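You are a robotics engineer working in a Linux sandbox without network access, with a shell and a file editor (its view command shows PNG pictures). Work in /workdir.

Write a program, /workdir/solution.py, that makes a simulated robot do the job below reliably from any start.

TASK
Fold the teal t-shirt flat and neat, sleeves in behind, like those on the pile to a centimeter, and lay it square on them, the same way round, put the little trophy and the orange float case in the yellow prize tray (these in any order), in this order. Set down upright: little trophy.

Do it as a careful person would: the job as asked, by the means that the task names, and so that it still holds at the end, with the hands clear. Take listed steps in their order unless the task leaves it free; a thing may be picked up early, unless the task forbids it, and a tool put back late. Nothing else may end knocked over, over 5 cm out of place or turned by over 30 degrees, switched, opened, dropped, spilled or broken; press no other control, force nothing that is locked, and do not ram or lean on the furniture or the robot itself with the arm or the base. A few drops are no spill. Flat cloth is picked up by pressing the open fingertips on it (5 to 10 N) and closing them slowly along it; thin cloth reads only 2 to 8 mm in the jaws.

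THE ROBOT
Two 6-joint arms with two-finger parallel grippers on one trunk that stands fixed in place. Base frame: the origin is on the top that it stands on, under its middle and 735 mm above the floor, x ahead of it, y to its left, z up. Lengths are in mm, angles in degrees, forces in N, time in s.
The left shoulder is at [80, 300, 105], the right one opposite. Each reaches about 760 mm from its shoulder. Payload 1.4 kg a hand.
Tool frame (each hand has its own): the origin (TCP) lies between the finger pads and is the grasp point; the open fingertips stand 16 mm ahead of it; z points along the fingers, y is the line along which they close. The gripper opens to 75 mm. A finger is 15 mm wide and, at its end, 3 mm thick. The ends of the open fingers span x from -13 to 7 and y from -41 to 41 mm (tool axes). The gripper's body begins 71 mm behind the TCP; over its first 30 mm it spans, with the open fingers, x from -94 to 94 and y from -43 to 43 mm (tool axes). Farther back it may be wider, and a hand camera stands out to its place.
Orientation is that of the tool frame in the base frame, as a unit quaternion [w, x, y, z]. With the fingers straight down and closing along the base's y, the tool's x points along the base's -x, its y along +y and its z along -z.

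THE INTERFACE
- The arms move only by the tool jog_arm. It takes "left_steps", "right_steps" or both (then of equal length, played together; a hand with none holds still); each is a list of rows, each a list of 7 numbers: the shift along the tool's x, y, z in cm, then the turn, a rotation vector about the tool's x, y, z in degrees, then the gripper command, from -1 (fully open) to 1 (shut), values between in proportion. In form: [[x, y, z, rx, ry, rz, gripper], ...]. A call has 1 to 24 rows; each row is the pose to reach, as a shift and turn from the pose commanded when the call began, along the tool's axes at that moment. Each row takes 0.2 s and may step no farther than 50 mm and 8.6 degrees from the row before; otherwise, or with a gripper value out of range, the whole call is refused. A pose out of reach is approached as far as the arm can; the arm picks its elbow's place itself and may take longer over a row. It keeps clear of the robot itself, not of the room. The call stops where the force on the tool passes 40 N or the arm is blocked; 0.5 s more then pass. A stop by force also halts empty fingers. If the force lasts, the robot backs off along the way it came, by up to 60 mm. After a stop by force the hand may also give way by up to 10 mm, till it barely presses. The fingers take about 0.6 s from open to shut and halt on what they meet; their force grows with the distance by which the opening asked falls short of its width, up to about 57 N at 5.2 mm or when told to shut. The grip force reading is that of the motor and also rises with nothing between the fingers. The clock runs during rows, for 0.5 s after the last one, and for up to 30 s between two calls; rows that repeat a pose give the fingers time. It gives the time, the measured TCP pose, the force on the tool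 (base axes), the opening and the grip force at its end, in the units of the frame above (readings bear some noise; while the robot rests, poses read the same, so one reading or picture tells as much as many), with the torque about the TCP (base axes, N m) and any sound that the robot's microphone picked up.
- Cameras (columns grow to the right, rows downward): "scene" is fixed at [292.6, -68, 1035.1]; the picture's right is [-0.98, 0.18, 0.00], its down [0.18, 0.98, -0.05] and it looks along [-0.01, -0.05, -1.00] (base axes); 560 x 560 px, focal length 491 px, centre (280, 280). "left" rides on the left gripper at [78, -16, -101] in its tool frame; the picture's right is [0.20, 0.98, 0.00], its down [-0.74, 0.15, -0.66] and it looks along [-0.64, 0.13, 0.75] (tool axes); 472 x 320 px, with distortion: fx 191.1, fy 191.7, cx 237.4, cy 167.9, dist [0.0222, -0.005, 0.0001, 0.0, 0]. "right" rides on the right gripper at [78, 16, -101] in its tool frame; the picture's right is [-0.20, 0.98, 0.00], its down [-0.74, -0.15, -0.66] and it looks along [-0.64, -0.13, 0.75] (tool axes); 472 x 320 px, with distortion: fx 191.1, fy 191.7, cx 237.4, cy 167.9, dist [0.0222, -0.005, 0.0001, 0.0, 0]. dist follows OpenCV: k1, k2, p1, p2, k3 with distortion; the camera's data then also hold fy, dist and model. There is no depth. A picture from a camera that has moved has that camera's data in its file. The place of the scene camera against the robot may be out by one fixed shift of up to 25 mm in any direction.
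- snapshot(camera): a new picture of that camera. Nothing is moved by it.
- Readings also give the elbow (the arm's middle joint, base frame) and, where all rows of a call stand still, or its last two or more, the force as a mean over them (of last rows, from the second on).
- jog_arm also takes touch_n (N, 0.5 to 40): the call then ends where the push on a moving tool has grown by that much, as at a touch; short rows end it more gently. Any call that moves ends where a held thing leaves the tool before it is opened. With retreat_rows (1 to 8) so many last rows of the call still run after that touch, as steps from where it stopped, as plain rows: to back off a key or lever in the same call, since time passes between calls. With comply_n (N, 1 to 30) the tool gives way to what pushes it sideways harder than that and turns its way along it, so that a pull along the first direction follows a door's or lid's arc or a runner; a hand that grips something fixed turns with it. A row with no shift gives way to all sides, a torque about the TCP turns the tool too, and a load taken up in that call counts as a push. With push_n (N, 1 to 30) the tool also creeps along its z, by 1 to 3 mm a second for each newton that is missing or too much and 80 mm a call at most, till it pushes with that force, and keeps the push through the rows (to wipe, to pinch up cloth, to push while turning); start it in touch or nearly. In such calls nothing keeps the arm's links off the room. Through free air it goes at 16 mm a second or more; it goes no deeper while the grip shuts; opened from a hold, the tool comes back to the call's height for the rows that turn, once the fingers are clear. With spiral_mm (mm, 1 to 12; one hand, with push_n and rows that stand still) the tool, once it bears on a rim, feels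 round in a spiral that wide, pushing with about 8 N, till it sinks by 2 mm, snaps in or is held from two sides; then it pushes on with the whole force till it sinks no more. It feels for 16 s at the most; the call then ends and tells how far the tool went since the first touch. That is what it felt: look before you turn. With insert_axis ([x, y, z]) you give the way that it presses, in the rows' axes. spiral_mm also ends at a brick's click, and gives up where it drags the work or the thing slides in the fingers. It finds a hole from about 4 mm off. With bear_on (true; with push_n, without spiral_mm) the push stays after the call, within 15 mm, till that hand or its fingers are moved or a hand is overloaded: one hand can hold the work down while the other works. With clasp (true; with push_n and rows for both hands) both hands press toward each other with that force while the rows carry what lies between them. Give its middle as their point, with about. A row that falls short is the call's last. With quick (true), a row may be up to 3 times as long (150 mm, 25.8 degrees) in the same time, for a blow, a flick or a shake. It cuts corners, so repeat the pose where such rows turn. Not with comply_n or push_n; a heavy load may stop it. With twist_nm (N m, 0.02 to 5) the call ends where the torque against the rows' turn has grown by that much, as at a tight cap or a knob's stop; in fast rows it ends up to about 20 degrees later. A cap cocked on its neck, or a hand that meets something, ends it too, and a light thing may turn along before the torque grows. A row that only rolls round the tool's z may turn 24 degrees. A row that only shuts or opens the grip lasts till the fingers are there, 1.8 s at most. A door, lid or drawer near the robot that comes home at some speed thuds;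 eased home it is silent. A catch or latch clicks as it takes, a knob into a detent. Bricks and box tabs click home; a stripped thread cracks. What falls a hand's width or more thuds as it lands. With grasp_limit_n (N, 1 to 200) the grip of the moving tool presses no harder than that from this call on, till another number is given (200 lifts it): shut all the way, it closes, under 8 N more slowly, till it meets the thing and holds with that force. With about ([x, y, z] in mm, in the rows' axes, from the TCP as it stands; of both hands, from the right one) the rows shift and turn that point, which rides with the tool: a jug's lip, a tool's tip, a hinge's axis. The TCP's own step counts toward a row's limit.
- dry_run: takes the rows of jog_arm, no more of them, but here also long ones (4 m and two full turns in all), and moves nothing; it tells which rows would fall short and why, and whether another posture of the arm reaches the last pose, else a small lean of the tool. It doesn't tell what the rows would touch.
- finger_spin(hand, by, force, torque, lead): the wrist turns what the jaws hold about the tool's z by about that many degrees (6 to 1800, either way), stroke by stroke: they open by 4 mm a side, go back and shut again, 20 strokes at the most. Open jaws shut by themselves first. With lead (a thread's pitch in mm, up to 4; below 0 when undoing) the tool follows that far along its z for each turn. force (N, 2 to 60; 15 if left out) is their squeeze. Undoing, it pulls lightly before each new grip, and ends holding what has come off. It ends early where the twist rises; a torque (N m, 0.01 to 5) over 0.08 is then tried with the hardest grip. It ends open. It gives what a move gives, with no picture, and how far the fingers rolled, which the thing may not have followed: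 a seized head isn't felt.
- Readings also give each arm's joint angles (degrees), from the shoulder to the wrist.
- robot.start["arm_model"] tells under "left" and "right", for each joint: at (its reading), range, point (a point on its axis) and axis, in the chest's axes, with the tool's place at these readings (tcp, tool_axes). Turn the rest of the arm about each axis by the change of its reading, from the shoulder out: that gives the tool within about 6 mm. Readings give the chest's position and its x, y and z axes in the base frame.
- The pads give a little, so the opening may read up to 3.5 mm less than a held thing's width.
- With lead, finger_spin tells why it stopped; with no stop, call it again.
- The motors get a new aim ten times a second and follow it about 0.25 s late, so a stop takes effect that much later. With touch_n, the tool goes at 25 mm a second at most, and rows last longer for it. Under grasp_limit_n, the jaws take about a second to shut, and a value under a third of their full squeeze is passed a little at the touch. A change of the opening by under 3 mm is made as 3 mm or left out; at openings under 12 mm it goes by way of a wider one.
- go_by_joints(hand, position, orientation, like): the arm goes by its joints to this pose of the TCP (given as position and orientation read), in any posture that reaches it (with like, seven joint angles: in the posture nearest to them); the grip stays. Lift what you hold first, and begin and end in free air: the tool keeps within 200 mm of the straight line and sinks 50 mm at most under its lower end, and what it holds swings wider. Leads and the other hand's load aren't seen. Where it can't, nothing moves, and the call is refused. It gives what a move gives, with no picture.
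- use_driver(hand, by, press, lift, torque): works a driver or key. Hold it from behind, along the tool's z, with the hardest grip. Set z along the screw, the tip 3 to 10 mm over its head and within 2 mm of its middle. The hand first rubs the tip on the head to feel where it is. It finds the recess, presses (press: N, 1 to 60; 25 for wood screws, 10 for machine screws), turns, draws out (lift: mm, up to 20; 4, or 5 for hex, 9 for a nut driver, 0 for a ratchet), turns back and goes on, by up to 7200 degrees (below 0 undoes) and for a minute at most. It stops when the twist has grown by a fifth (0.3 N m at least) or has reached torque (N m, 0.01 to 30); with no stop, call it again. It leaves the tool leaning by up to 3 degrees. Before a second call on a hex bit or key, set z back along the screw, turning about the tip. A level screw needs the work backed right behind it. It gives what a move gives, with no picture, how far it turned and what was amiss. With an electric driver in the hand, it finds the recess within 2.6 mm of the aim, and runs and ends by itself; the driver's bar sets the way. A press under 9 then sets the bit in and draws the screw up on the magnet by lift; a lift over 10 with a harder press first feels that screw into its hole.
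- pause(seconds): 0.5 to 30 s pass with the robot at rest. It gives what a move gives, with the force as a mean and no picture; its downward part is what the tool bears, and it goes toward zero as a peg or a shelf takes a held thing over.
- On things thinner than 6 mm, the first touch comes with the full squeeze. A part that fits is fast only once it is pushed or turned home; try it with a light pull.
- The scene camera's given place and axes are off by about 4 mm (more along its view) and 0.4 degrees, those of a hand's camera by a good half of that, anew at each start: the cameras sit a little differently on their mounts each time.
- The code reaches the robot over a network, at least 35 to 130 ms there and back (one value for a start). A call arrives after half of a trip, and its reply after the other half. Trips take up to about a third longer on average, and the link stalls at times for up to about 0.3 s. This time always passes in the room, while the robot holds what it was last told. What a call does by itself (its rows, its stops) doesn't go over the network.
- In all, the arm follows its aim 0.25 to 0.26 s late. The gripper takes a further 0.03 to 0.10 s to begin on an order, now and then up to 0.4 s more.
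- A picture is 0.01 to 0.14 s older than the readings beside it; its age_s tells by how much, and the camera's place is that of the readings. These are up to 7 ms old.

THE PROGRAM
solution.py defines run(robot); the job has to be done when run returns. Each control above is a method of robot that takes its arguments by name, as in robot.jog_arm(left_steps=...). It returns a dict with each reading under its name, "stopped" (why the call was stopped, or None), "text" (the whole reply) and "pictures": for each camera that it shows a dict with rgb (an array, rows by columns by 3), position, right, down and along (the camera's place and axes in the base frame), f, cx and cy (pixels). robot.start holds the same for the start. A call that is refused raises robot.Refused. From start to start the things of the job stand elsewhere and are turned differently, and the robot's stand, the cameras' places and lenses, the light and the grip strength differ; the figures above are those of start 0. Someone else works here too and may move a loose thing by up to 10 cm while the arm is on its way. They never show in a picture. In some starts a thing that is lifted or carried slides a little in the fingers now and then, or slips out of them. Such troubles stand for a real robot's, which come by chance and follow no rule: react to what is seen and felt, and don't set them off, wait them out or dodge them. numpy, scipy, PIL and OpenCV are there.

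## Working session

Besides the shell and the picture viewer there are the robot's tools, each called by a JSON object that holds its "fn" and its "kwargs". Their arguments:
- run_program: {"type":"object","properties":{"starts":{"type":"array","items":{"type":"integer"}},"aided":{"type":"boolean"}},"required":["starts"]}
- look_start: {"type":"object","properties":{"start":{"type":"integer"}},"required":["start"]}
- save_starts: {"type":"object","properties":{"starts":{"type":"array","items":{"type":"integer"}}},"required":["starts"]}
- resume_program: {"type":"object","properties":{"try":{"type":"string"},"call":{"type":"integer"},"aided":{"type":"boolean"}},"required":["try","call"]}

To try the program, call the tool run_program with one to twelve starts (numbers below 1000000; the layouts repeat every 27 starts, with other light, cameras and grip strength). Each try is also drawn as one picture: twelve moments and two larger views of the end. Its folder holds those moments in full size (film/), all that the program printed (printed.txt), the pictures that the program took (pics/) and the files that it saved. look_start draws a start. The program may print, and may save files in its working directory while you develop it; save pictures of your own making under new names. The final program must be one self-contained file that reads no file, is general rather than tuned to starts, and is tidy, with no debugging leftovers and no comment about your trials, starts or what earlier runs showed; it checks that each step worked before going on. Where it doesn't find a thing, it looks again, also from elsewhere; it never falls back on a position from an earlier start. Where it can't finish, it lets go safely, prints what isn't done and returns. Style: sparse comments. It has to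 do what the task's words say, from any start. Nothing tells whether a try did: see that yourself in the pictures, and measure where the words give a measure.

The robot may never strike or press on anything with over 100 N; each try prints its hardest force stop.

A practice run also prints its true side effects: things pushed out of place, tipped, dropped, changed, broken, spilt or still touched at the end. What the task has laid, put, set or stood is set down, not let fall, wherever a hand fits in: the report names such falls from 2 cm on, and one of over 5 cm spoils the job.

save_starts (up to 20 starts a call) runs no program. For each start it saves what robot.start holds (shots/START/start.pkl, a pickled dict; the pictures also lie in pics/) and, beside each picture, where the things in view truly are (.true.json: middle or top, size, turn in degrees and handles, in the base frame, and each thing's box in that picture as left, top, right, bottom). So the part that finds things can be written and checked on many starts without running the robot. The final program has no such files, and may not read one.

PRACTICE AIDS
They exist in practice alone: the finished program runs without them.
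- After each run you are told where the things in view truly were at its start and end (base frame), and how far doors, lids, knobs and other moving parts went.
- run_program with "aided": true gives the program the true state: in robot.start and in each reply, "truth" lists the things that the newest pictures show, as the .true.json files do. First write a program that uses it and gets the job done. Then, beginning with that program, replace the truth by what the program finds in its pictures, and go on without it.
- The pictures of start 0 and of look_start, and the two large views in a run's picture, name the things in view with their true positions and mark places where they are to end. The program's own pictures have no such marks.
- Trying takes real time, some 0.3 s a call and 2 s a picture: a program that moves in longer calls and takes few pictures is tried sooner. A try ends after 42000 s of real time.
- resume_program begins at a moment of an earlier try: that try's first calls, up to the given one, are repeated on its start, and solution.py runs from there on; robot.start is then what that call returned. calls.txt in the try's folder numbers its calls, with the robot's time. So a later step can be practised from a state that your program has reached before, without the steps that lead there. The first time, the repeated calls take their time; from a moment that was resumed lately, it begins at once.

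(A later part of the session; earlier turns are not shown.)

View /workdir/dev/o.png

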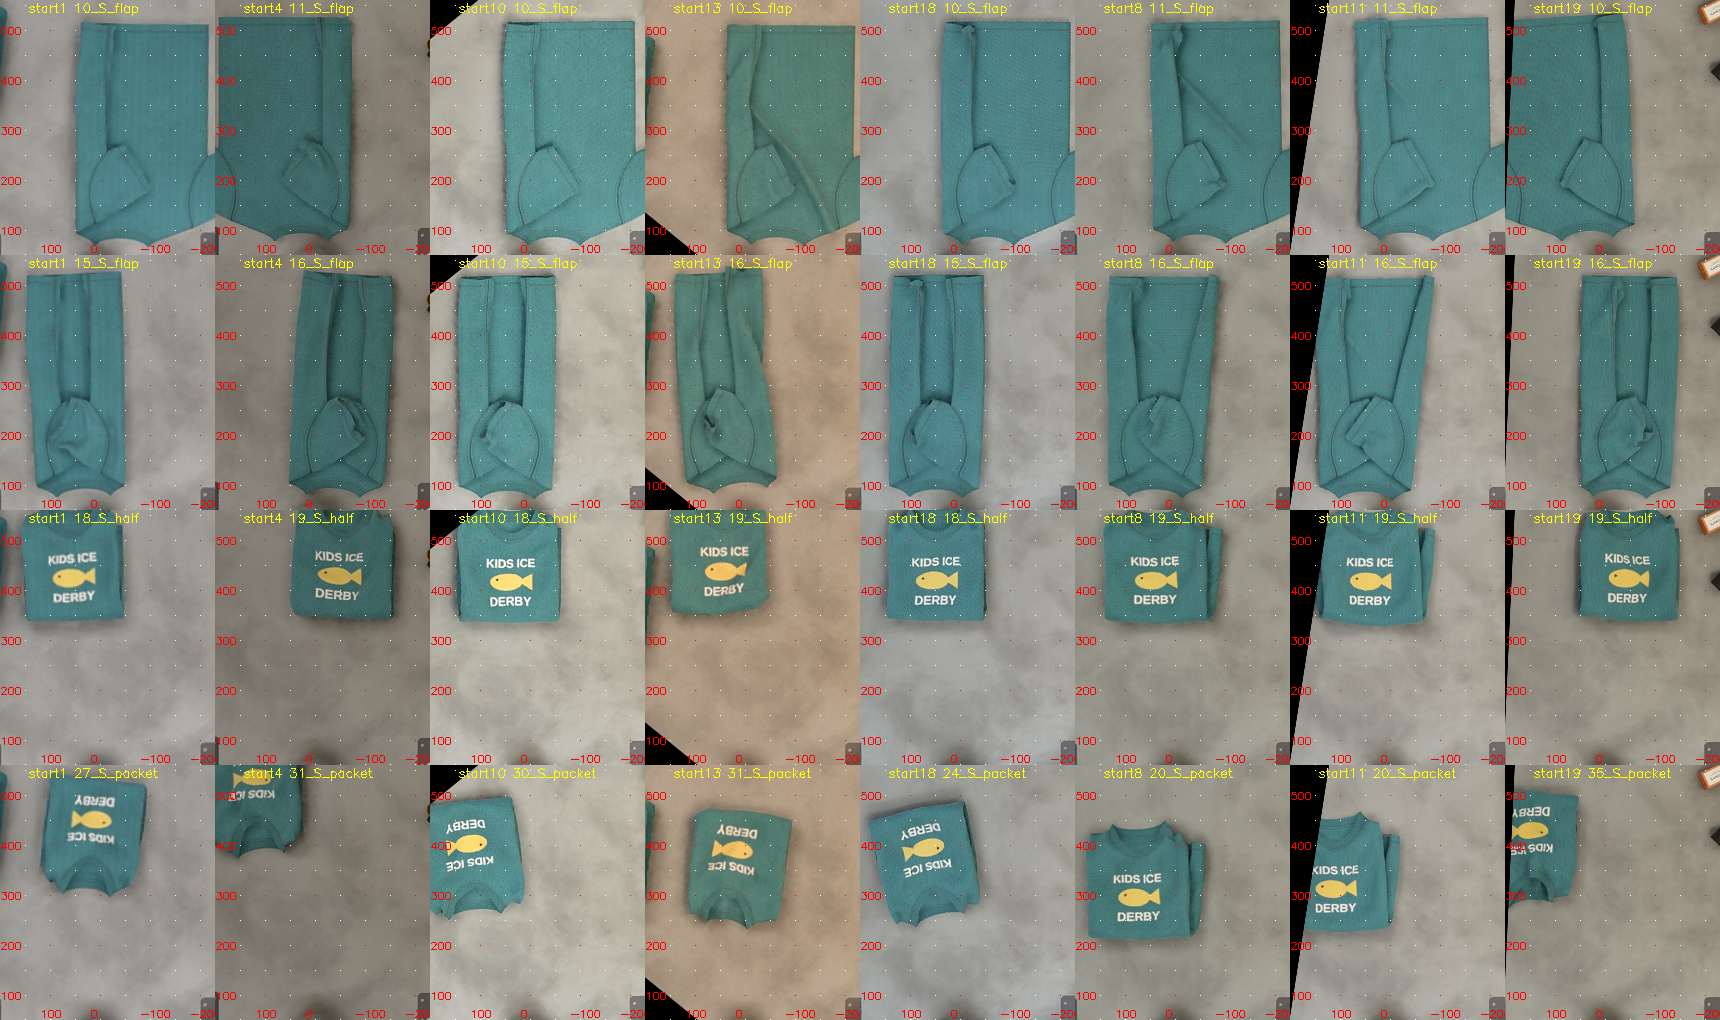

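```bash
cd /workdir; ls; ls dev dev/src; wc -l dev/src/* solution.py
```

```text
dev
pics
runs
shots
solution.py
start0
dev:
base.py
build.py
cal0.py
co.py
d_find_old.txt
dbg.py
e1.py
e10.py
e11.py
e12.py
e13.py
e14.py
e15.py
e16.py
e17.py
e18.py
e19.py
e2.py
e20.py
e21.py
e22.py
e3.py
e4.py
e5.py
e6.py
e7.py
e8.py
e9.py
f.sh
fake.py
kin.py
lib.py
m0.png
m1.png
m2.png
mont.py
mot.py
o.png
o2.png
pl.py
pnp.pkl
pv.py
sh.py
src
t1.py
t10.py
t2.py
t3.py
t4.py
t5.py
t6.py
t7.py
t8.py
t9.py
tmpl.py
tr.py
variants.txt
view.py
vis.py
vw.py
x.sh
y.sh
zz.py

dev/src:
a_kin.py
b_view.py
c_bot.py
d_find.py
e_fold.py
f_stack.py
g_main.py
   172 dev/src/a_kin.py
   248 dev/src/b_view.py
   220 dev/src/c_bot.py
   280 dev/src/d_find.py
   252 dev/src/e_fold.py
   186 dev/src/f_stack.py
   232 dev/src/g_main.py
  1725 solution.py
  3315 total
```

```bash
cd /workdir; cat dev/src/a_kin.py dev/src/b_view.py
```

```text
import copy
from collections import namedtuple
from contextlib import suppress

import cv2
import numpy as np
from scipy.ndimage import map_coordinates
from scipy.optimize import least_squares
from scipy.spatial.transform import Rotation
from scipy.stats import theilslopes

X, Y, Z = np.eye(3)
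FINGERS_DOWN = np.diag([-1.0, 1.0, -1.0])
TIP = np.array([0.0, 0.0, 16.0])
# Hulls in the tool frame: a shut finger, the gripper's body and its camera.
FINGER = np.array([(x, y, z) for xs, ys, z in (((-9, 9), (-3, 6), 19), ((-34, 16), (-2, 26), -50)) for x in xs for y in ys], float)
HAND = [np.array([(x, y, z) for x in xs for y in ys for z in zs], float)
        for xs, ys, zs in (((-48, 48), (-58, 58), (-175, -50)), ((40, 102), (-36, 36), (-135, -75)))]


class Trouble(Exception):
    """A step that could not be done."""


def rot(axis, deg):
    x, y, z = axis
    K = np.array([[0, -z, y], [z, 0, -x], [-y, x, 0]])
    a = np.radians(deg)
    return np.eye(3) + np.sin(a) * K + (1 - np.cos(a)) * K @ K


def turn(vector):
    angle = np.linalg.norm(vector)
    return rot(vector / angle, angle) if angle > 1e-9 else np.eye(3)


def turn_vector(R):
    return np.degrees(Rotation.from_matrix(R).as_rotvec())


def tool_axes(heading, tilt=0.0, roll=0.0):
    """Fingers down, rolled about the vertical, then leaning by `tilt` toward `heading`."""
    return rot(Z, heading) @ rot(Y, -tilt) @ rot(Z, roll) @ FINGERS_DOWN


def from_quat(q):
    return Rotation.from_quat([q[1], q[2], q[3], q[0]]).as_matrix()


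def to_quat(R):
    x, y, z, w = Rotation.from_matrix(R).as_quat()
    return [float(w), float(x), float(y), float(z)]


def bearing(v):
    return float(np.degrees(np.arctan2(v[1], v[0])))


def wrapped(deg, period=360.0):
    return (deg + period / 2) % period - period / 2


def with_z(xy, z):
    xy = np.asarray(xy, float)[..., :2]
    return np.concatenate([xy, np.broadcast_to(z, xy.shape[:-1])[..., None]], -1)


def placed(pose, uv):
    """Points of a flat thing's own frame in the base frame; pose is (x, y, yaw)."""
    return np.asarray(uv, float) @ rot(Z, pose[2])[:2, :2].T + pose[:2]


def local(pose, xy):
    return (np.asarray(xy, float)[..., :2] - pose[:2]) @ rot(Z, pose[2])[:2, :2]


class Arm:
    """One arm's kinematics, and how far its true hand and camera lie from their readings."""

    JOINTS = [0, 1, 3, 4, 5, 6]
    STIFFNESS = np.array([80, 80, 80, 20, 15, 15])
    MASSES = [1.47, 0.98, 0.47, 0.4, 0.7]
    # Spread of the errors: joint offsets, sag per N m, the arm's stand, the camera's mount.
    SPREAD = np.r_[1, 1, 1.2, 3, 3, 3, 0.01, 0.08, 0.1, 0.25, 0.25, 0.3, [2.5] * 3, [0.35] * 3, [2.0] * 3, [0.25] * 3]
    USUAL = np.r_[[0] * 7, 0.03, 0.03, 0.4, 0.5, [0] * 13]

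    def __init__(self, start, name):
        model, chest = start['arm_model'][name], np.array(start['chest position'])
        self.name = name
        self.side = 1 if name == 'left' else -1
        self.at = np.array(model['at'])[self.JOINTS]
        self.range = np.array(model['range'])[self.JOINTS]
        self.points = np.array(model['point'])[self.JOINTS] + chest
        axes = np.array(model['axis'])[self.JOINTS]
        self.axes = axes / np.linalg.norm(axes, axis=1)[:, None]
        self.tcp = np.array(model['tcp']) + chest
        self.R = Rotation.from_matrix(np.array(model['tool_axes']).T).as_matrix()
        self.base = self.points[0, :2]
        self.errors = self.USUAL.copy()

    def distance(self, point):
        return np.linalg.norm(point[:2] - self.base)

    def forward(self, q):
        R, t = np.eye(3), np.zeros(3)
        points, axes = [], []
        for p, a, d in zip(self.points, self.axes, q - self.at):
            points.append(R @ p + t)
            axes.append(R @ a)
            Q = rot(a, d)
            t = R @ (p - Q @ p) + t
            R = R @ Q
        return R @ self.tcp + t, R @ self.R, np.array(points), np.array(axes)

    def inverse(self, p, R, q=None, margin=0.0):
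        """Joint angles for a TCP pose, and whether they reach it."""
        if q is None:
            heading = bearing(p[:2] - self.base)
            roll = wrapped(bearing(R[:2, 1]) - 90 - heading)
            q = np.array([heading * self.axes[0, 2], 45, 75, 50, 90, np.clip(roll * self.side, -110, 110)])
        for _ in range(50):
            pc, Rc, points, axes = self.forward(q)
            miss = np.r_[p - pc, 3.5 * turn_vector(R @ Rc.T)]
            if np.linalg.norm(miss) < 0.1:
                return q, True
            J = np.vstack([np.radians(np.cross(axes, pc - points).T), 3.5 * axes.T])
            step = J.T @ np.linalg.solve(J @ J.T + 0.02 * np.eye(6), miss)
            step *= min(1, 20 / np.abs(step).max())
            moved = np.clip(q + step, self.range[:, 0] + margin, self.range[:, 1] - margin)
            if np.abs(moved - q).max() < 0.003:
                break
            q = moved
        return q, False

    def error_basis(self, q, point):
        """How each error shifts (mm) and turns (degrees) a point that rides on the tool."""
        tcp, R, points, axes = self.forward(q)
        centres = np.array([(points[1] + points[2]) / 2, (points[2] + points[3]) / 2, points[4], points[5],
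                            tcp - R @ [35, 0, 95]])
        weights = np.outer(self.MASSES, [0, 0, -9.81e-3])
        torque = np.array([np.cross(centres[k:] - points[j], weights[k:]).sum(0) @ axes[j]
                           for j, k in enumerate([0, 0, 1, 2, 3, 4])])
        J = np.vstack([np.radians(np.cross(axes, point - points).T), axes.T])
        stand = np.eye(6)
        stand[:3, 3:] = np.radians(np.cross(np.eye(3), point - points[0]).T)
        return np.hstack([J, J * torque, stand, np.kron(np.eye(2), R)])

    def tool_error(self, q, tcp):
        return self.error_basis(q, tcp)[:, :18] @ self.errors[:18]

    def command_for(self, tip, R, q=None, margin=2.0, press=0.0):
        """The pose to ask for, and its joint angles, so that the fingertips truly get to (tip, R) and press down there."""
        true = tip - R @ TIP
        q, _ = self.inverse(true, R, q)
        e = self.tool_error(q, true)
        p, Rc = true - e[:3], turn(-e[3:]) @ R
        q, reached = self.inverse(p, Rc, q, margin)
        if reached and press:
            _, _, points, axes = self.forward(q)
            q = q - np.degrees(press * np.cross(axes, tip - points)[:, 2] / 1000 / self.STIFFNESS)
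            q = np.clip(q, self.range[:, 0] + 0.5, self.range[:, 1] - 0.5)
            p, Rc, _, _ = self.forward(q)
        return (p, Rc, q) if reached else None

    def reaches(self, tip, R, margin=4.0, bend=52.0):
        """A nearly straight elbow follows badly, so it has to keep some bend."""
        asked = self.command_for(np.asarray(tip, float), R, margin=margin)
        return asked is not None and asked[2][2] >= bend

    def cramped(self, tip, R):
        """Whether the hand or its camera would come too near the arm's own foot."""
        return self.distance(tip + R @ [100, -16 * self.side, -117]) < 74 or self.distance(tip - 120 * R[:, 2]) < 115


# Half of the open shirt's outline: (along from the neck, across from the middle).
HALF = np.array([(0, 0), (-1.5, 21), (-6.5, 40), (-16.5, 53.7), (-5.3, 65), (25, 140.6), (54, 198.5),
                 (87.3, 252.3), (97.5, 260.2), (187.3, 204.3), (169.5, 166.8), (436, 166.5)])
OUTLINE = np.vstack([HALF, HALF[:0:-1] * [1, -1]])
PLATE_HOLES = np.array([(40, 210), (80, 210), (40, 250), (80, 250)], float)
CLOTH_Z = 2.0


class View:
    """A picture with its camera."""

    def __init__(self, pic):
        self.rgb = pic['rgb']
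        self.pos = np.array(pic['position'], float)
        self.R = Rotation.from_matrix(np.array([pic['right'], pic['down'], pic['along']]).T).as_matrix()
        self.f = np.array([pic['f'], pic.get('fy', pic['f'])])
        self.c = np.array([pic['cx'], pic['cy']]) - 0.5
        self.k = pic['dist'][:2] if 'dist' in pic else (0.0, 0.0)
        f = self.rgb.astype(np.float32)
        self.light = f.max(-1)
        self.teal = (np.minimum(f[..., 1], 1.1 * f[..., 2]) - f[..., 0]) / (self.light + 12)
        self.free = np.ones(self.light.shape, np.float32)

    def moved(self, d):
        view = copy.copy(self)
        view.pos = self.pos + d[:3]
        view.R = turn(d[3:]) @ self.R
        return view

    def project(self, points):
        Q = (np.asarray(points, float) - self.pos) @ self.R
        xy = Q[..., :2] / np.maximum(Q[..., 2:], 1e-3)
        r2 = np.minimum((xy ** 2).sum(-1, keepdims=True), 4)
        return self.c + self.f * xy * (1 + self.k[0] * r2 + self.k[1] * r2 ** 2)

    def rays(self, uv):
        xy = xd = (np.asarray(uv, float) - self.c) / self.f
        for _ in range(4):
            r2 = (xy ** 2).sum(-1, keepdims=True)
            xy = xd / (1 + self.k[0] * r2 + self.k[1] * r2 ** 2)
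        return np.concatenate([xy, np.ones_like(xy[..., :1])], -1) @ self.R.T

    def ground(self, uv, z):
        d = self.rays(uv)
        return self.pos + d * ((z - self.pos[2]) / np.minimum(d[..., 2], -1e-3))[..., None]

    def sees(self, uv):
        h, w = self.light.shape
        inside = (uv[..., 0] > 2) & (uv[..., 0] < w - 3) & (uv[..., 1] > 2) & (uv[..., 1] < h - 3)
        return inside & (self.sample(self.free, uv) > 0.5)

    def hide(self, corners):
        cv2.fillConvexPoly(self.free, cv2.convexHull(np.round(self.project(corners)).astype(np.int32)), 0)

    def sample(self, img, uv):
        return map_coordinates(img, [uv[..., 1], uv[..., 0]], order=1, mode='nearest')

    def top_view(self, img, xs, ys, z, pose=np.zeros(3)):
        grid = np.stack(np.meshgrid(xs, ys, indexing='ij'), -1)
        uv = self.project(with_z(placed(pose, grid), z)).astype(np.float32)
        return cv2.remap(img, uv[..., 0], uv[..., 1], cv2.INTER_LINEAR), self.sees(uv)


def edge_points(poly, step, skip=3.0):
    """Points along a polygon, and their outward normals."""
    following = np.roll(poly, -1, 0)
    way = np.sign(np.sum(poly[:, 0] * following[:, 1] - poly[:, 1] * following[:, 0]))
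    points, normals = [], []
    for a, b in zip(poly, following):
        length = np.linalg.norm(b - a)
        if length > 2 * skip + 1:
            d = (b - a) / length
            for s in np.linspace(skip, length - skip, max(2, int(length / step))):
                points.append(a + s * d)
                normals.append(way * np.array([d[1], -d[0]]))
    return np.array(points), np.array(normals)


def outline_at(pose, poly, step):
    points, normals = edge_points(poly, step)
    return placed(pose, points), placed(np.r_[0, 0, pose[2]], normals)


def find_edges(view, points, normals, z, reach):
    """Pixels where cloth gives way to bare table, searched along the normals."""
    s = np.linspace(-reach, reach, int(4 * reach) + 1)
    uv = view.project(with_z(points[:, None] + s[:, None] * normals[:, None], np.reshape(z, (-1, 1))))
    teal, light = view.sample(view.teal, uv), view.sample(view.light, uv)
    ok = view.sees(uv).all(1)
    found = np.zeros((len(points), 2))
    for i in np.flatnonzero(ok):
        t = teal[i]
        lo, hi = np.percentile(t, [10, 90])
        level = (hi + lo) / 2
        steps = np.flatnonzero((t[:-1] >= level) & (t[1:] < level))
        ok[i] = hi > 0.22 and hi - lo > 0.2 and len(steps) > 0
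        if ok[i]:
            k = steps[np.argmin(np.abs(s[steps]))]
            ok[i] = np.median(light[i, k + 1:]) > 0.62 * np.median(light[i, :k + 1])
            found[i] = uv[i, k] + (uv[i, k + 1] - uv[i, k]) * (t[k] - level) / (t[k] - t[k + 1])
    return found, ok


def find_holes(view):
    """The bolt holes of the arms' base plates: their true places and their pixels."""
    ring = cv2.circle(np.zeros((15, 15), np.uint8), (7, 7), 7, 1, 1)
    grey = view.rgb.mean(-1).astype(np.float32)
    true, seen = [], []
    for side in (1, -1):
        holes = PLATE_HOLES * [1, side]
        xs, ys = np.arange(-10, 131.0), side * 230 + np.arange(-70, 71.0)
        top, valid = view.top_view(grey, xs, ys, 0)
        top = np.log(top + 10)
        spot = cv2.GaussianBlur(top, (0, 0), 1.5) - cv2.dilate(cv2.GaussianBlur(top, (0, 0), 1.0), ring)
        spot[cv2.erode(valid.astype(np.uint8), np.ones((15, 15))) == 0] = 0
        near = np.clip(cv2.dilate(spot, np.ones((3, 3))), 0, 0.2)
        score = near[:-40, :-40] + near[40:, :-40] + near[:-40, 40:] + near[40:, 40:]
        i, j = np.unravel_index(np.argmax(score), score.shape)
        for hole in holes if score[i, j] > 0.4 else []:
            a, b = i + int(hole[0] - 40), j + int(hole[1] - holes[:, 1].min())
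            if min(a, b) >= 5 and max(a, b) <= 135 and near[a, b] > 0.08:
                patch = top[a - 5:a + 6, b - 5:b + 6]
                w = np.maximum(patch - (np.median(patch) + patch.max()) / 2, 0)
                xy = np.array([w.sum(1) @ xs[a - 5:a + 6], w.sum(0) @ ys[b - 5:b + 6]]) / w.sum()
                true.append(hole)
                seen.append(view.project(with_z(xy, 0)))
    return np.reshape(true, (-1, 2)), np.reshape(seen, (-1, 2))


def match_outline(views, poly, z, yaws, xs, ys):
    """The pose, to a few millimetres, at which a teal outline fits the pictures best."""
    res = xs[1] - xs[0]
    vote = np.zeros((len(xs), len(ys)), np.float32)
    for view in views:
        teal, seen = view.top_view(view.teal, xs, ys, z)
        light, _ = view.top_view(view.light, xs, ys, z)
        vote += np.where(teal > 0.25, 1.0, np.where(light > 70, -1.0, 0.0)) * seen
    half = int(np.linalg.norm(poly, axis=1).max() / res) + 5
    vote = np.pad(vote, half)
    best = -np.inf, None
    for yaw in yaws:
        corners = placed(np.array([0, 0, yaw]), poly) / res + half
        mask = cv2.fillPoly(np.zeros((2 * half + 1,) * 2, np.uint8), [np.round(corners[:, ::-1]).astype(np.int32)], 1)
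        rim = cv2.dilate(mask, np.ones((7, 7))) - mask
        score = cv2.matchTemplate(vote, mask.astype(np.float32) - rim, cv2.TM_CCORR) / mask.sum()
        i, j = np.unravel_index(np.argmax(score), score.shape)
        if score[i, j] > best[0]:
            best = score[i, j], np.array([xs[i], ys[j], yaw])
    return best


def calibrate_scene(view):
    """The scene camera's error and the open shirt's pose, from the plates' holes and the shirt's outline."""
    holes, hole_px = find_holes(view)
    score, pose = match_outline([view], OUTLINE, CLOTH_Z, range(-40, 41, 2), np.arange(0, 800, 4.0), np.arange(-520, 480, 4.0))
    if score < 0.5:
        raise Trouble('the open t-shirt was not found')
    x = np.r_[np.zeros(6), pose]
    for reach in (14, 7, 6):
        found, ok = find_edges(view.moved(x[:6]), *outline_at(x[6:], OUTLINE, 8), CLOTH_Z, reach)

        def misfit(x):
            moved = view.moved(x[:6])
            points, normals = outline_at(x[6:], OUTLINE, 8)
            edge = ((moved.ground(found[ok], CLOTH_Z)[:, :2] - points[ok]) * normals[ok]).sum(1)
            return np.r_[edge / 1.5, (moved.ground(hole_px, 0)[:, :2] - holes).ravel() / 0.5, x[:3] / 14, x[3:6] / 0.35]

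        x = least_squares(misfit, x, loss='soft_l1').x
    return x[:6], x[6:]


def edge_misfit(view, found, points, normals, z):
    """Pixels between found edge points and the edge as it should appear."""
    a = view.project(with_z(points, z))
    along = view.project(with_z(points + normals[:, ::-1] * [1, -1], z)) - a
    along /= np.linalg.norm(along, axis=1)[:, None] + 1e-9
    return (found - a)[:, 0] * along[:, 1] - (found - a)[:, 1] * along[:, 0]


def calibrate_arm(arm, shots, shirt):
    """Fits the arm's errors to its camera's pictures (view, joint angles) of the open shirt."""
    points, normals = outline_at(shirt, OUTLINE, 7)
    # Each picture may also be off by itself, as the joints stick and slip.
    own = np.r_[[0.8] * 3, [0.15] * 3]
    spread = np.r_[arm.SPREAD, np.tile(own, len(shots))]
    bases = [np.hstack([arm.error_basis(q, view.pos), np.kron(np.eye(len(shots))[i], np.eye(6))])
             for i, (view, q) in enumerate(shots)]
    usual = np.r_[arm.USUAL, np.zeros(6 * len(shots))]
    x = usual.copy()
    for reach in (32, 32, 24, 16, 10, 6, 5):
        edges = [find_edges(view.moved(A @ x), points, normals, CLOTH_Z, reach) for (view, _), A in zip(shots, bases)]
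        for _ in range(4):
            H, g, fitting = np.diag(spread ** -2.0), (usual - x) / spread ** 2, 0
            for (view, _), A, (found, ok) in zip(shots, bases, edges):
                miss = np.array([edge_misfit(view.moved(A @ x + d), found[ok], points[ok], normals[ok], CLOTH_Z)
                                 for d in np.vstack([np.zeros(6), 0.01 * np.eye(6)])])
                J = (miss[1:] - miss[0]).T / 0.01 @ A
                weight = 1.5 / (1 + (miss[0] * 6 / reach) ** 2)
                H += J.T @ (weight[:, None] * J)
                g -= J.T @ (weight * miss[0])
                fitting += np.sum(np.abs(miss[0]) < 1)
            x += np.linalg.solve(H, g)
    arm.errors = x[:len(arm.SPREAD)]
    return fitting


def edge_offsets(views, points, normals, z, reach):
    """How far the cloth's edge lies outside each point; NaN where it isn't seen.

    A thick edge has two heights: its outline is the lower one from outside and the upper one from above the cloth."""
    total, weight = np.zeros((2, len(points)))
    for view in views:
        slant = ((view.pos[:2] - points) * normals).sum(1) / view.pos[2]
        height = np.where(slant > 0, np.min(z), np.max(z))
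        found, ok = find_edges(view, points, normals, height, reach)
        trust = ok / (1 + (view.pos[2] / view.f[0]) ** 2 + (slant * (3 + 0.3 * np.ptp(z))) ** 2)
        total += trust * np.where(ok, ((view.ground(found, height)[:, :2] - points) * normals).sum(1), 0)
        weight += trust
    return total / np.where(weight > 0, weight, np.nan)


def fit_pose(views, pose, points, normals, z, reaches=(20, 12, 6, 5)):
    """The pose at which edge points of a thing's own frame fit the pictures, and the share of them that do."""
    pose = np.array(pose, float)
    J = np.c_[normals, np.radians(points[:, 0] * normals[:, 1] - points[:, 1] * normals[:, 0])]
    for reach in reaches:
        at, out = placed(pose, points), placed(np.r_[0, 0, pose[2]], normals)
        off = edge_offsets(views, at, out, z, reach)
        seen = np.isfinite(off)
        d = least_squares(lambda d: np.r_[J[seen] @ d - off[seen], 0.02 * d], np.zeros(3), loss='soft_l1').x
        pose = np.r_[placed(pose, d[:2]), pose[2] + d[2]]
    return pose, np.mean(np.abs(np.nan_to_num(off, nan=99) - J @ d) < 2.5)


def side_line(views, pose, us, v, z, reach=24):
    """The v of a lengthwise edge at each u, near the given v."""
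    points = placed(pose, np.c_[us, np.full(len(us), v)])
    normals = np.tile(placed(np.r_[0, 0, pose[2]], [0, np.sign(v)]), (len(us), 1))
    return v + np.sign(v) * edge_offsets(views, points, normals, z, reach)


def end_line(views, pose, u, vs, way, z, reach=24):
    """The u of a crosswise edge at each v, near the given u; `way` is the side of the bare table."""
    points = placed(pose, np.c_[np.full(len(vs), u), vs])
    normals = np.tile(placed(np.r_[0, 0, pose[2]], [way, 0]), (len(vs), 1))
    return u + way * edge_offsets(views, points, normals, z, reach)
```

```bash
cd /workdir; cat dev/src/c_bot.py
```

```text
class Aim(namedtuple('Aim', 'tip R gap press')):
    """Where the fingertips are to be, the tool's axes, the opening and the downward push."""

    def but(self, **changes):
        return self._replace(**changes)

    def shifted(self, by, **changes):
        return self._replace(tip=self.tip + by, **changes)

    def toward(self, other, share):
        tip, gap, press = (a + (b - a) * share for a, b in zip((self.tip, self.gap, self.press), (other.tip, other.gap, other.press)))
        return Aim(tip, turn(turn_vector(other.R @ self.R.T) * share) @ self.R, gap, press)

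    def rows_to(self, other, step, angle):
        return max(1, int(np.ceil(max(np.linalg.norm(other.tip - self.tip) / step, np.linalg.norm(turn_vector(other.R @ self.R.T)) / angle))))


def tilted(arm, tip, R, deg):
    outward = with_z(tip[:2] - arm.base, 0)
    return rot(np.cross(outward / np.linalg.norm(outward), Z), deg) @ R


def within_reach(arm, tip, R, margin=3.0):
    """The axes R, leaning outward as little as it takes to reach `tip`."""
    if arm.reaches(tip, R, margin):
        return R
    for high in range(6, 67, 6):
        if arm.reaches(tip, tilted(arm, tip, R, high), margin):
            low = high - 6
            for _ in range(4):
                middle = (low + high) / 2
                low, high = (low, middle) if arm.reaches(tip, tilted(arm, tip, R, middle), margin) else (middle, high)
            return tilted(arm, tip, R, high)
    raise Trouble(f'the {arm.name} hand cannot reach {np.round(tip)}')


def upright(arm, tip, closing=None, roll=0.0, tilt=0.0):
    """The most upright axes that reach `tip`; `closing` is the bearing along which the fingers close."""
    heading = bearing(tip[:2] - arm.base)
    if closing is not None:
        roll = wrapped(closing - 90 - heading, 180)
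    return within_reach(arm, tip, tool_axes(heading, tilt, roll), 4.0)


def leaning(arm, tip, closing, least=0):
    """Axes that close level along a bearing and lean outward no more than it takes to reach `tip`."""
    heading = bearing(tip[:2] - arm.base)
    heading += wrapped(closing - 90 - heading, 180)
    for tilt in range(least, 55, 2):
        if arm.reaches(tip, tool_axes(heading, tilt)):
            return tool_axes(heading, tilt)
    return upright(arm, tip)


class Bot:
    """The robot, moved by where its fingertips truly are to go."""

    def __init__(self, robot):
        self.robot = robot
        self.read = robot.start
        self.left, self.right = Arm(robot.start, 'left'), Arm(robot.start, 'right')
        self.arms = self.left, self.right
        self.scene_error = np.zeros(6)
        for arm in self.arms:
            self.adopt(arm, 75.0)

    def joints(self, arm):
        return np.array(self.read[arm.name + '_joint angles'])[Arm.JOINTS]

    def opening(self, arm):
        return self.read[arm.name + '_finger_gap']

    def reading(self, arm):
        return np.array(self.read[arm.name + '_position']), from_quat(self.read[arm.name + '_orientation'])

    def where(self, arm):
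        p, R = self.reading(arm)
        e = arm.tool_error(self.joints(arm), p)
        R = turn(e[3:]) @ R
        return p + e[:3] + R @ TIP, R

    def adopt(self, arm, gap):
        arm.asked = (*self.reading(arm), self.joints(arm))
        arm.aim, arm.trim = Aim(*self.where(arm), gap, 0.0), np.zeros(3)

    def travel(self, arm, tip, R):
        """A move through free air; it also sets the commanded pose anew."""
        tip = np.asarray(tip, float)
        R = within_reach(arm, tip, R)
        asked = arm.command_for(tip, R)
        like = np.zeros(7)
        like[Arm.JOINTS] = asked[2]
        try:
            self.read = self.robot.go_by_joints(hand=arm.name, position=asked[0].tolist(), orientation=to_quat(asked[1]), like=like.tolist())
        except self.robot.Refused:
            arm.trim = np.zeros(3)
            return self.move({arm: [Aim(tip, R, arm.aim.gap, 0.0)]})
        arm.asked, arm.aim, arm.trim = asked, Aim(tip, R, arm.aim.gap, 0.0), np.zeros(3)
        self.check([arm])

    def plan(self, arm, asked, last, aim, count, pace):
        """Rows from one aim to the next; None where they would be too long."""
        rows = []
        for k in range(1, count + 1):
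            row = last.toward(aim, k / count)
            tip, before = row.tip + arm.trim, asked
            asked = arm.command_for(tip, within_reach(arm, tip, row.R), asked[2], 1.0, row.press)
            if asked is None:
                raise Trouble(f'the {arm.name} hand cannot reach {np.round(tip)}')
            if np.linalg.norm(asked[0] - before[0]) > 49 * pace or np.linalg.norm(turn_vector(asked[1] @ before[1].T)) > 8.3 * pace:
                return None
            rows.append((asked, row))
        return rows

    def move(self, ways, step=40.0, **options):
        """Takes one arm or both through their lists of aims, in step."""
        plans = {arm: [(arm.asked, arm.aim)] for arm in ways}
        pace = 3 if options.get('quick') else 1
        for aims in zip(*ways.values()):
            least = max(plans[arm][-1][1].rows_to(aim, step * pace, 7.5 * pace) for arm, aim in zip(ways, aims))
            for count in range(least, least + 12):
                legs = [self.plan(arm, *plans[arm][-1], aim, count, pace) for arm, aim in zip(ways, aims)]
                if all(legs):
                    break
            else:
                raise Trouble('no smooth way was found for a move')
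            for arm, leg in zip(ways, legs):
                plans[arm] += leg
        count = min(len(plan) for plan in plans.values())
        for part in np.array_split(np.arange(1, count), -(-(count - 1) // 24)):
            for arm, plan in plans.items():
                p0, R0, _ = arm.asked
                options[arm.name + '_steps'] = [
                    [*(R0.T @ (p - p0) / 10).tolist(), *turn_vector(R0.T @ R).tolist(), float(np.clip(1 - row.gap / 37.5, -1, 1))]
                    for (p, R, _), row in (plan[k] for k in part)]
            self.read = self.robot.jog_arm(**options)
            for arm, plan in plans.items():
                arm.asked, arm.aim = plan[part[-1]]
            self.check(plans)

    def check(self, arms):
        if self.read['stopped'] or 'out of reach' in self.read['text']:
            for arm in arms:
                self.adopt(arm, arm.aim.gap)
            raise Trouble('a move was cut short: ' + (self.read['stopped'] or 'out of reach'))

    def trim(self, arms):
        """Takes up the sideways lag of the joints for the coming moves, and tells how large it was."""
        worst = 0.0
        for arm in arms:
            miss = with_z(self.where(arm)[0] - arm.aim.tip, 0)
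            arm.trim = arm.trim - 0.8 * miss
            worst = max(worst, np.linalg.norm(miss))
        return worst

    def park(self, *arms):
        for arm in arms:
            self.travel(arm, [185, 485 * arm.side, 205], tool_axes(55 * arm.side, 30))

    def snapshot(self, camera):
        return View(self.robot.snapshot(camera=camera)['pictures'][camera])

    def hide_fingers(self, view, arm, tcp, R):
        for side in (1, -1):
            view.hide((FINGER + [0, self.opening(arm) / 2, 0]) * [1, side, 1] @ R.T + tcp)

    def scene(self):
        view = self.snapshot('scene').moved(self.scene_error)
        for arm in self.arms:
            tcp, R, joints, _ = arm.forward(self.joints(arm))
            for point in np.vstack([np.linspace(joints[k], joints[k + 1], 12) for k in (1, 2, 3, 4)]):
                radius = 48 * view.f[0] / (view.pos[2] - point[2])
                cv2.circle(view.free, np.round(view.project(point)).astype(int).tolist(), int(radius), 0, -1)
            tip, R = self.where(arm)
            for part in HAND:
                view.hide((part - TIP) @ R.T + tip)
            self.hide_fingers(view, arm, tip - R @ TIP, R)
        return view

    def raw_look(self, arm):
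        view = self.snapshot(arm.name)
        view.free[235:] = 0
        self.hide_fingers(view, arm, *self.reading(arm))
        return view

    def look(self, arm):
        view = self.raw_look(arm)
        return view.moved(arm.error_basis(self.joints(arm), view.pos) @ arm.errors)


def calibration_shots(bot, arm, shirt):
    shots = []
    for u, v, z, tilt, roll in [(170, 190, 95, 0, 0), (150, 150, 75, 0, -50), (130, 60, 70, 0, 0), (110, 0, 60, 0, 60),
                                (130, -40, 60, 10, -50), (200, 80, 120, 15, 0), (270, 20, 50, 20, -30),
                                (260, 110, 50, 0, 40), (330, 130, 70, 30, 0), (230, 170, 95, 5, -20)]:
        tip = with_z(placed(shirt, [u, v * arm.side]), z)
        R = upright(arm, tip, roll=roll * arm.side, tilt=tilt)
        if R[2, 2] < -0.75:
            bot.travel(arm, tip, R)
            shots.append((bot.raw_look(arm), bot.joints(arm)))
    bot.park(arm)
    return shots


def calibrate(bot):
    """Learns the errors of the cameras and arms from the open shirt, and gives its pose."""
    bot.park(*bot.arms)
    for _ in range(3):
        bot.scene_error = np.zeros(6)
        bot.scene_error, shirt = calibrate_scene(bot.scene())
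        shots = [calibration_shots(bot, arm, shirt) for arm in bot.arms]
        again, share = fit_pose([bot.scene()], shirt, *edge_points(OUTLINE, 6), CLOTH_Z)
        log('cal again', again - shirt, share)  #D
        if FAKE: again, share = shirt, 1  #D
        if share > 0.5 and np.abs(again - shirt).max() < 3:
            if min(calibrate_arm(arm, own, shirt) for arm, own in zip(bot.arms, shots)) >= 120:
                return shirt
    raise Trouble("the hands' cameras saw too little of the open t-shirt")
```

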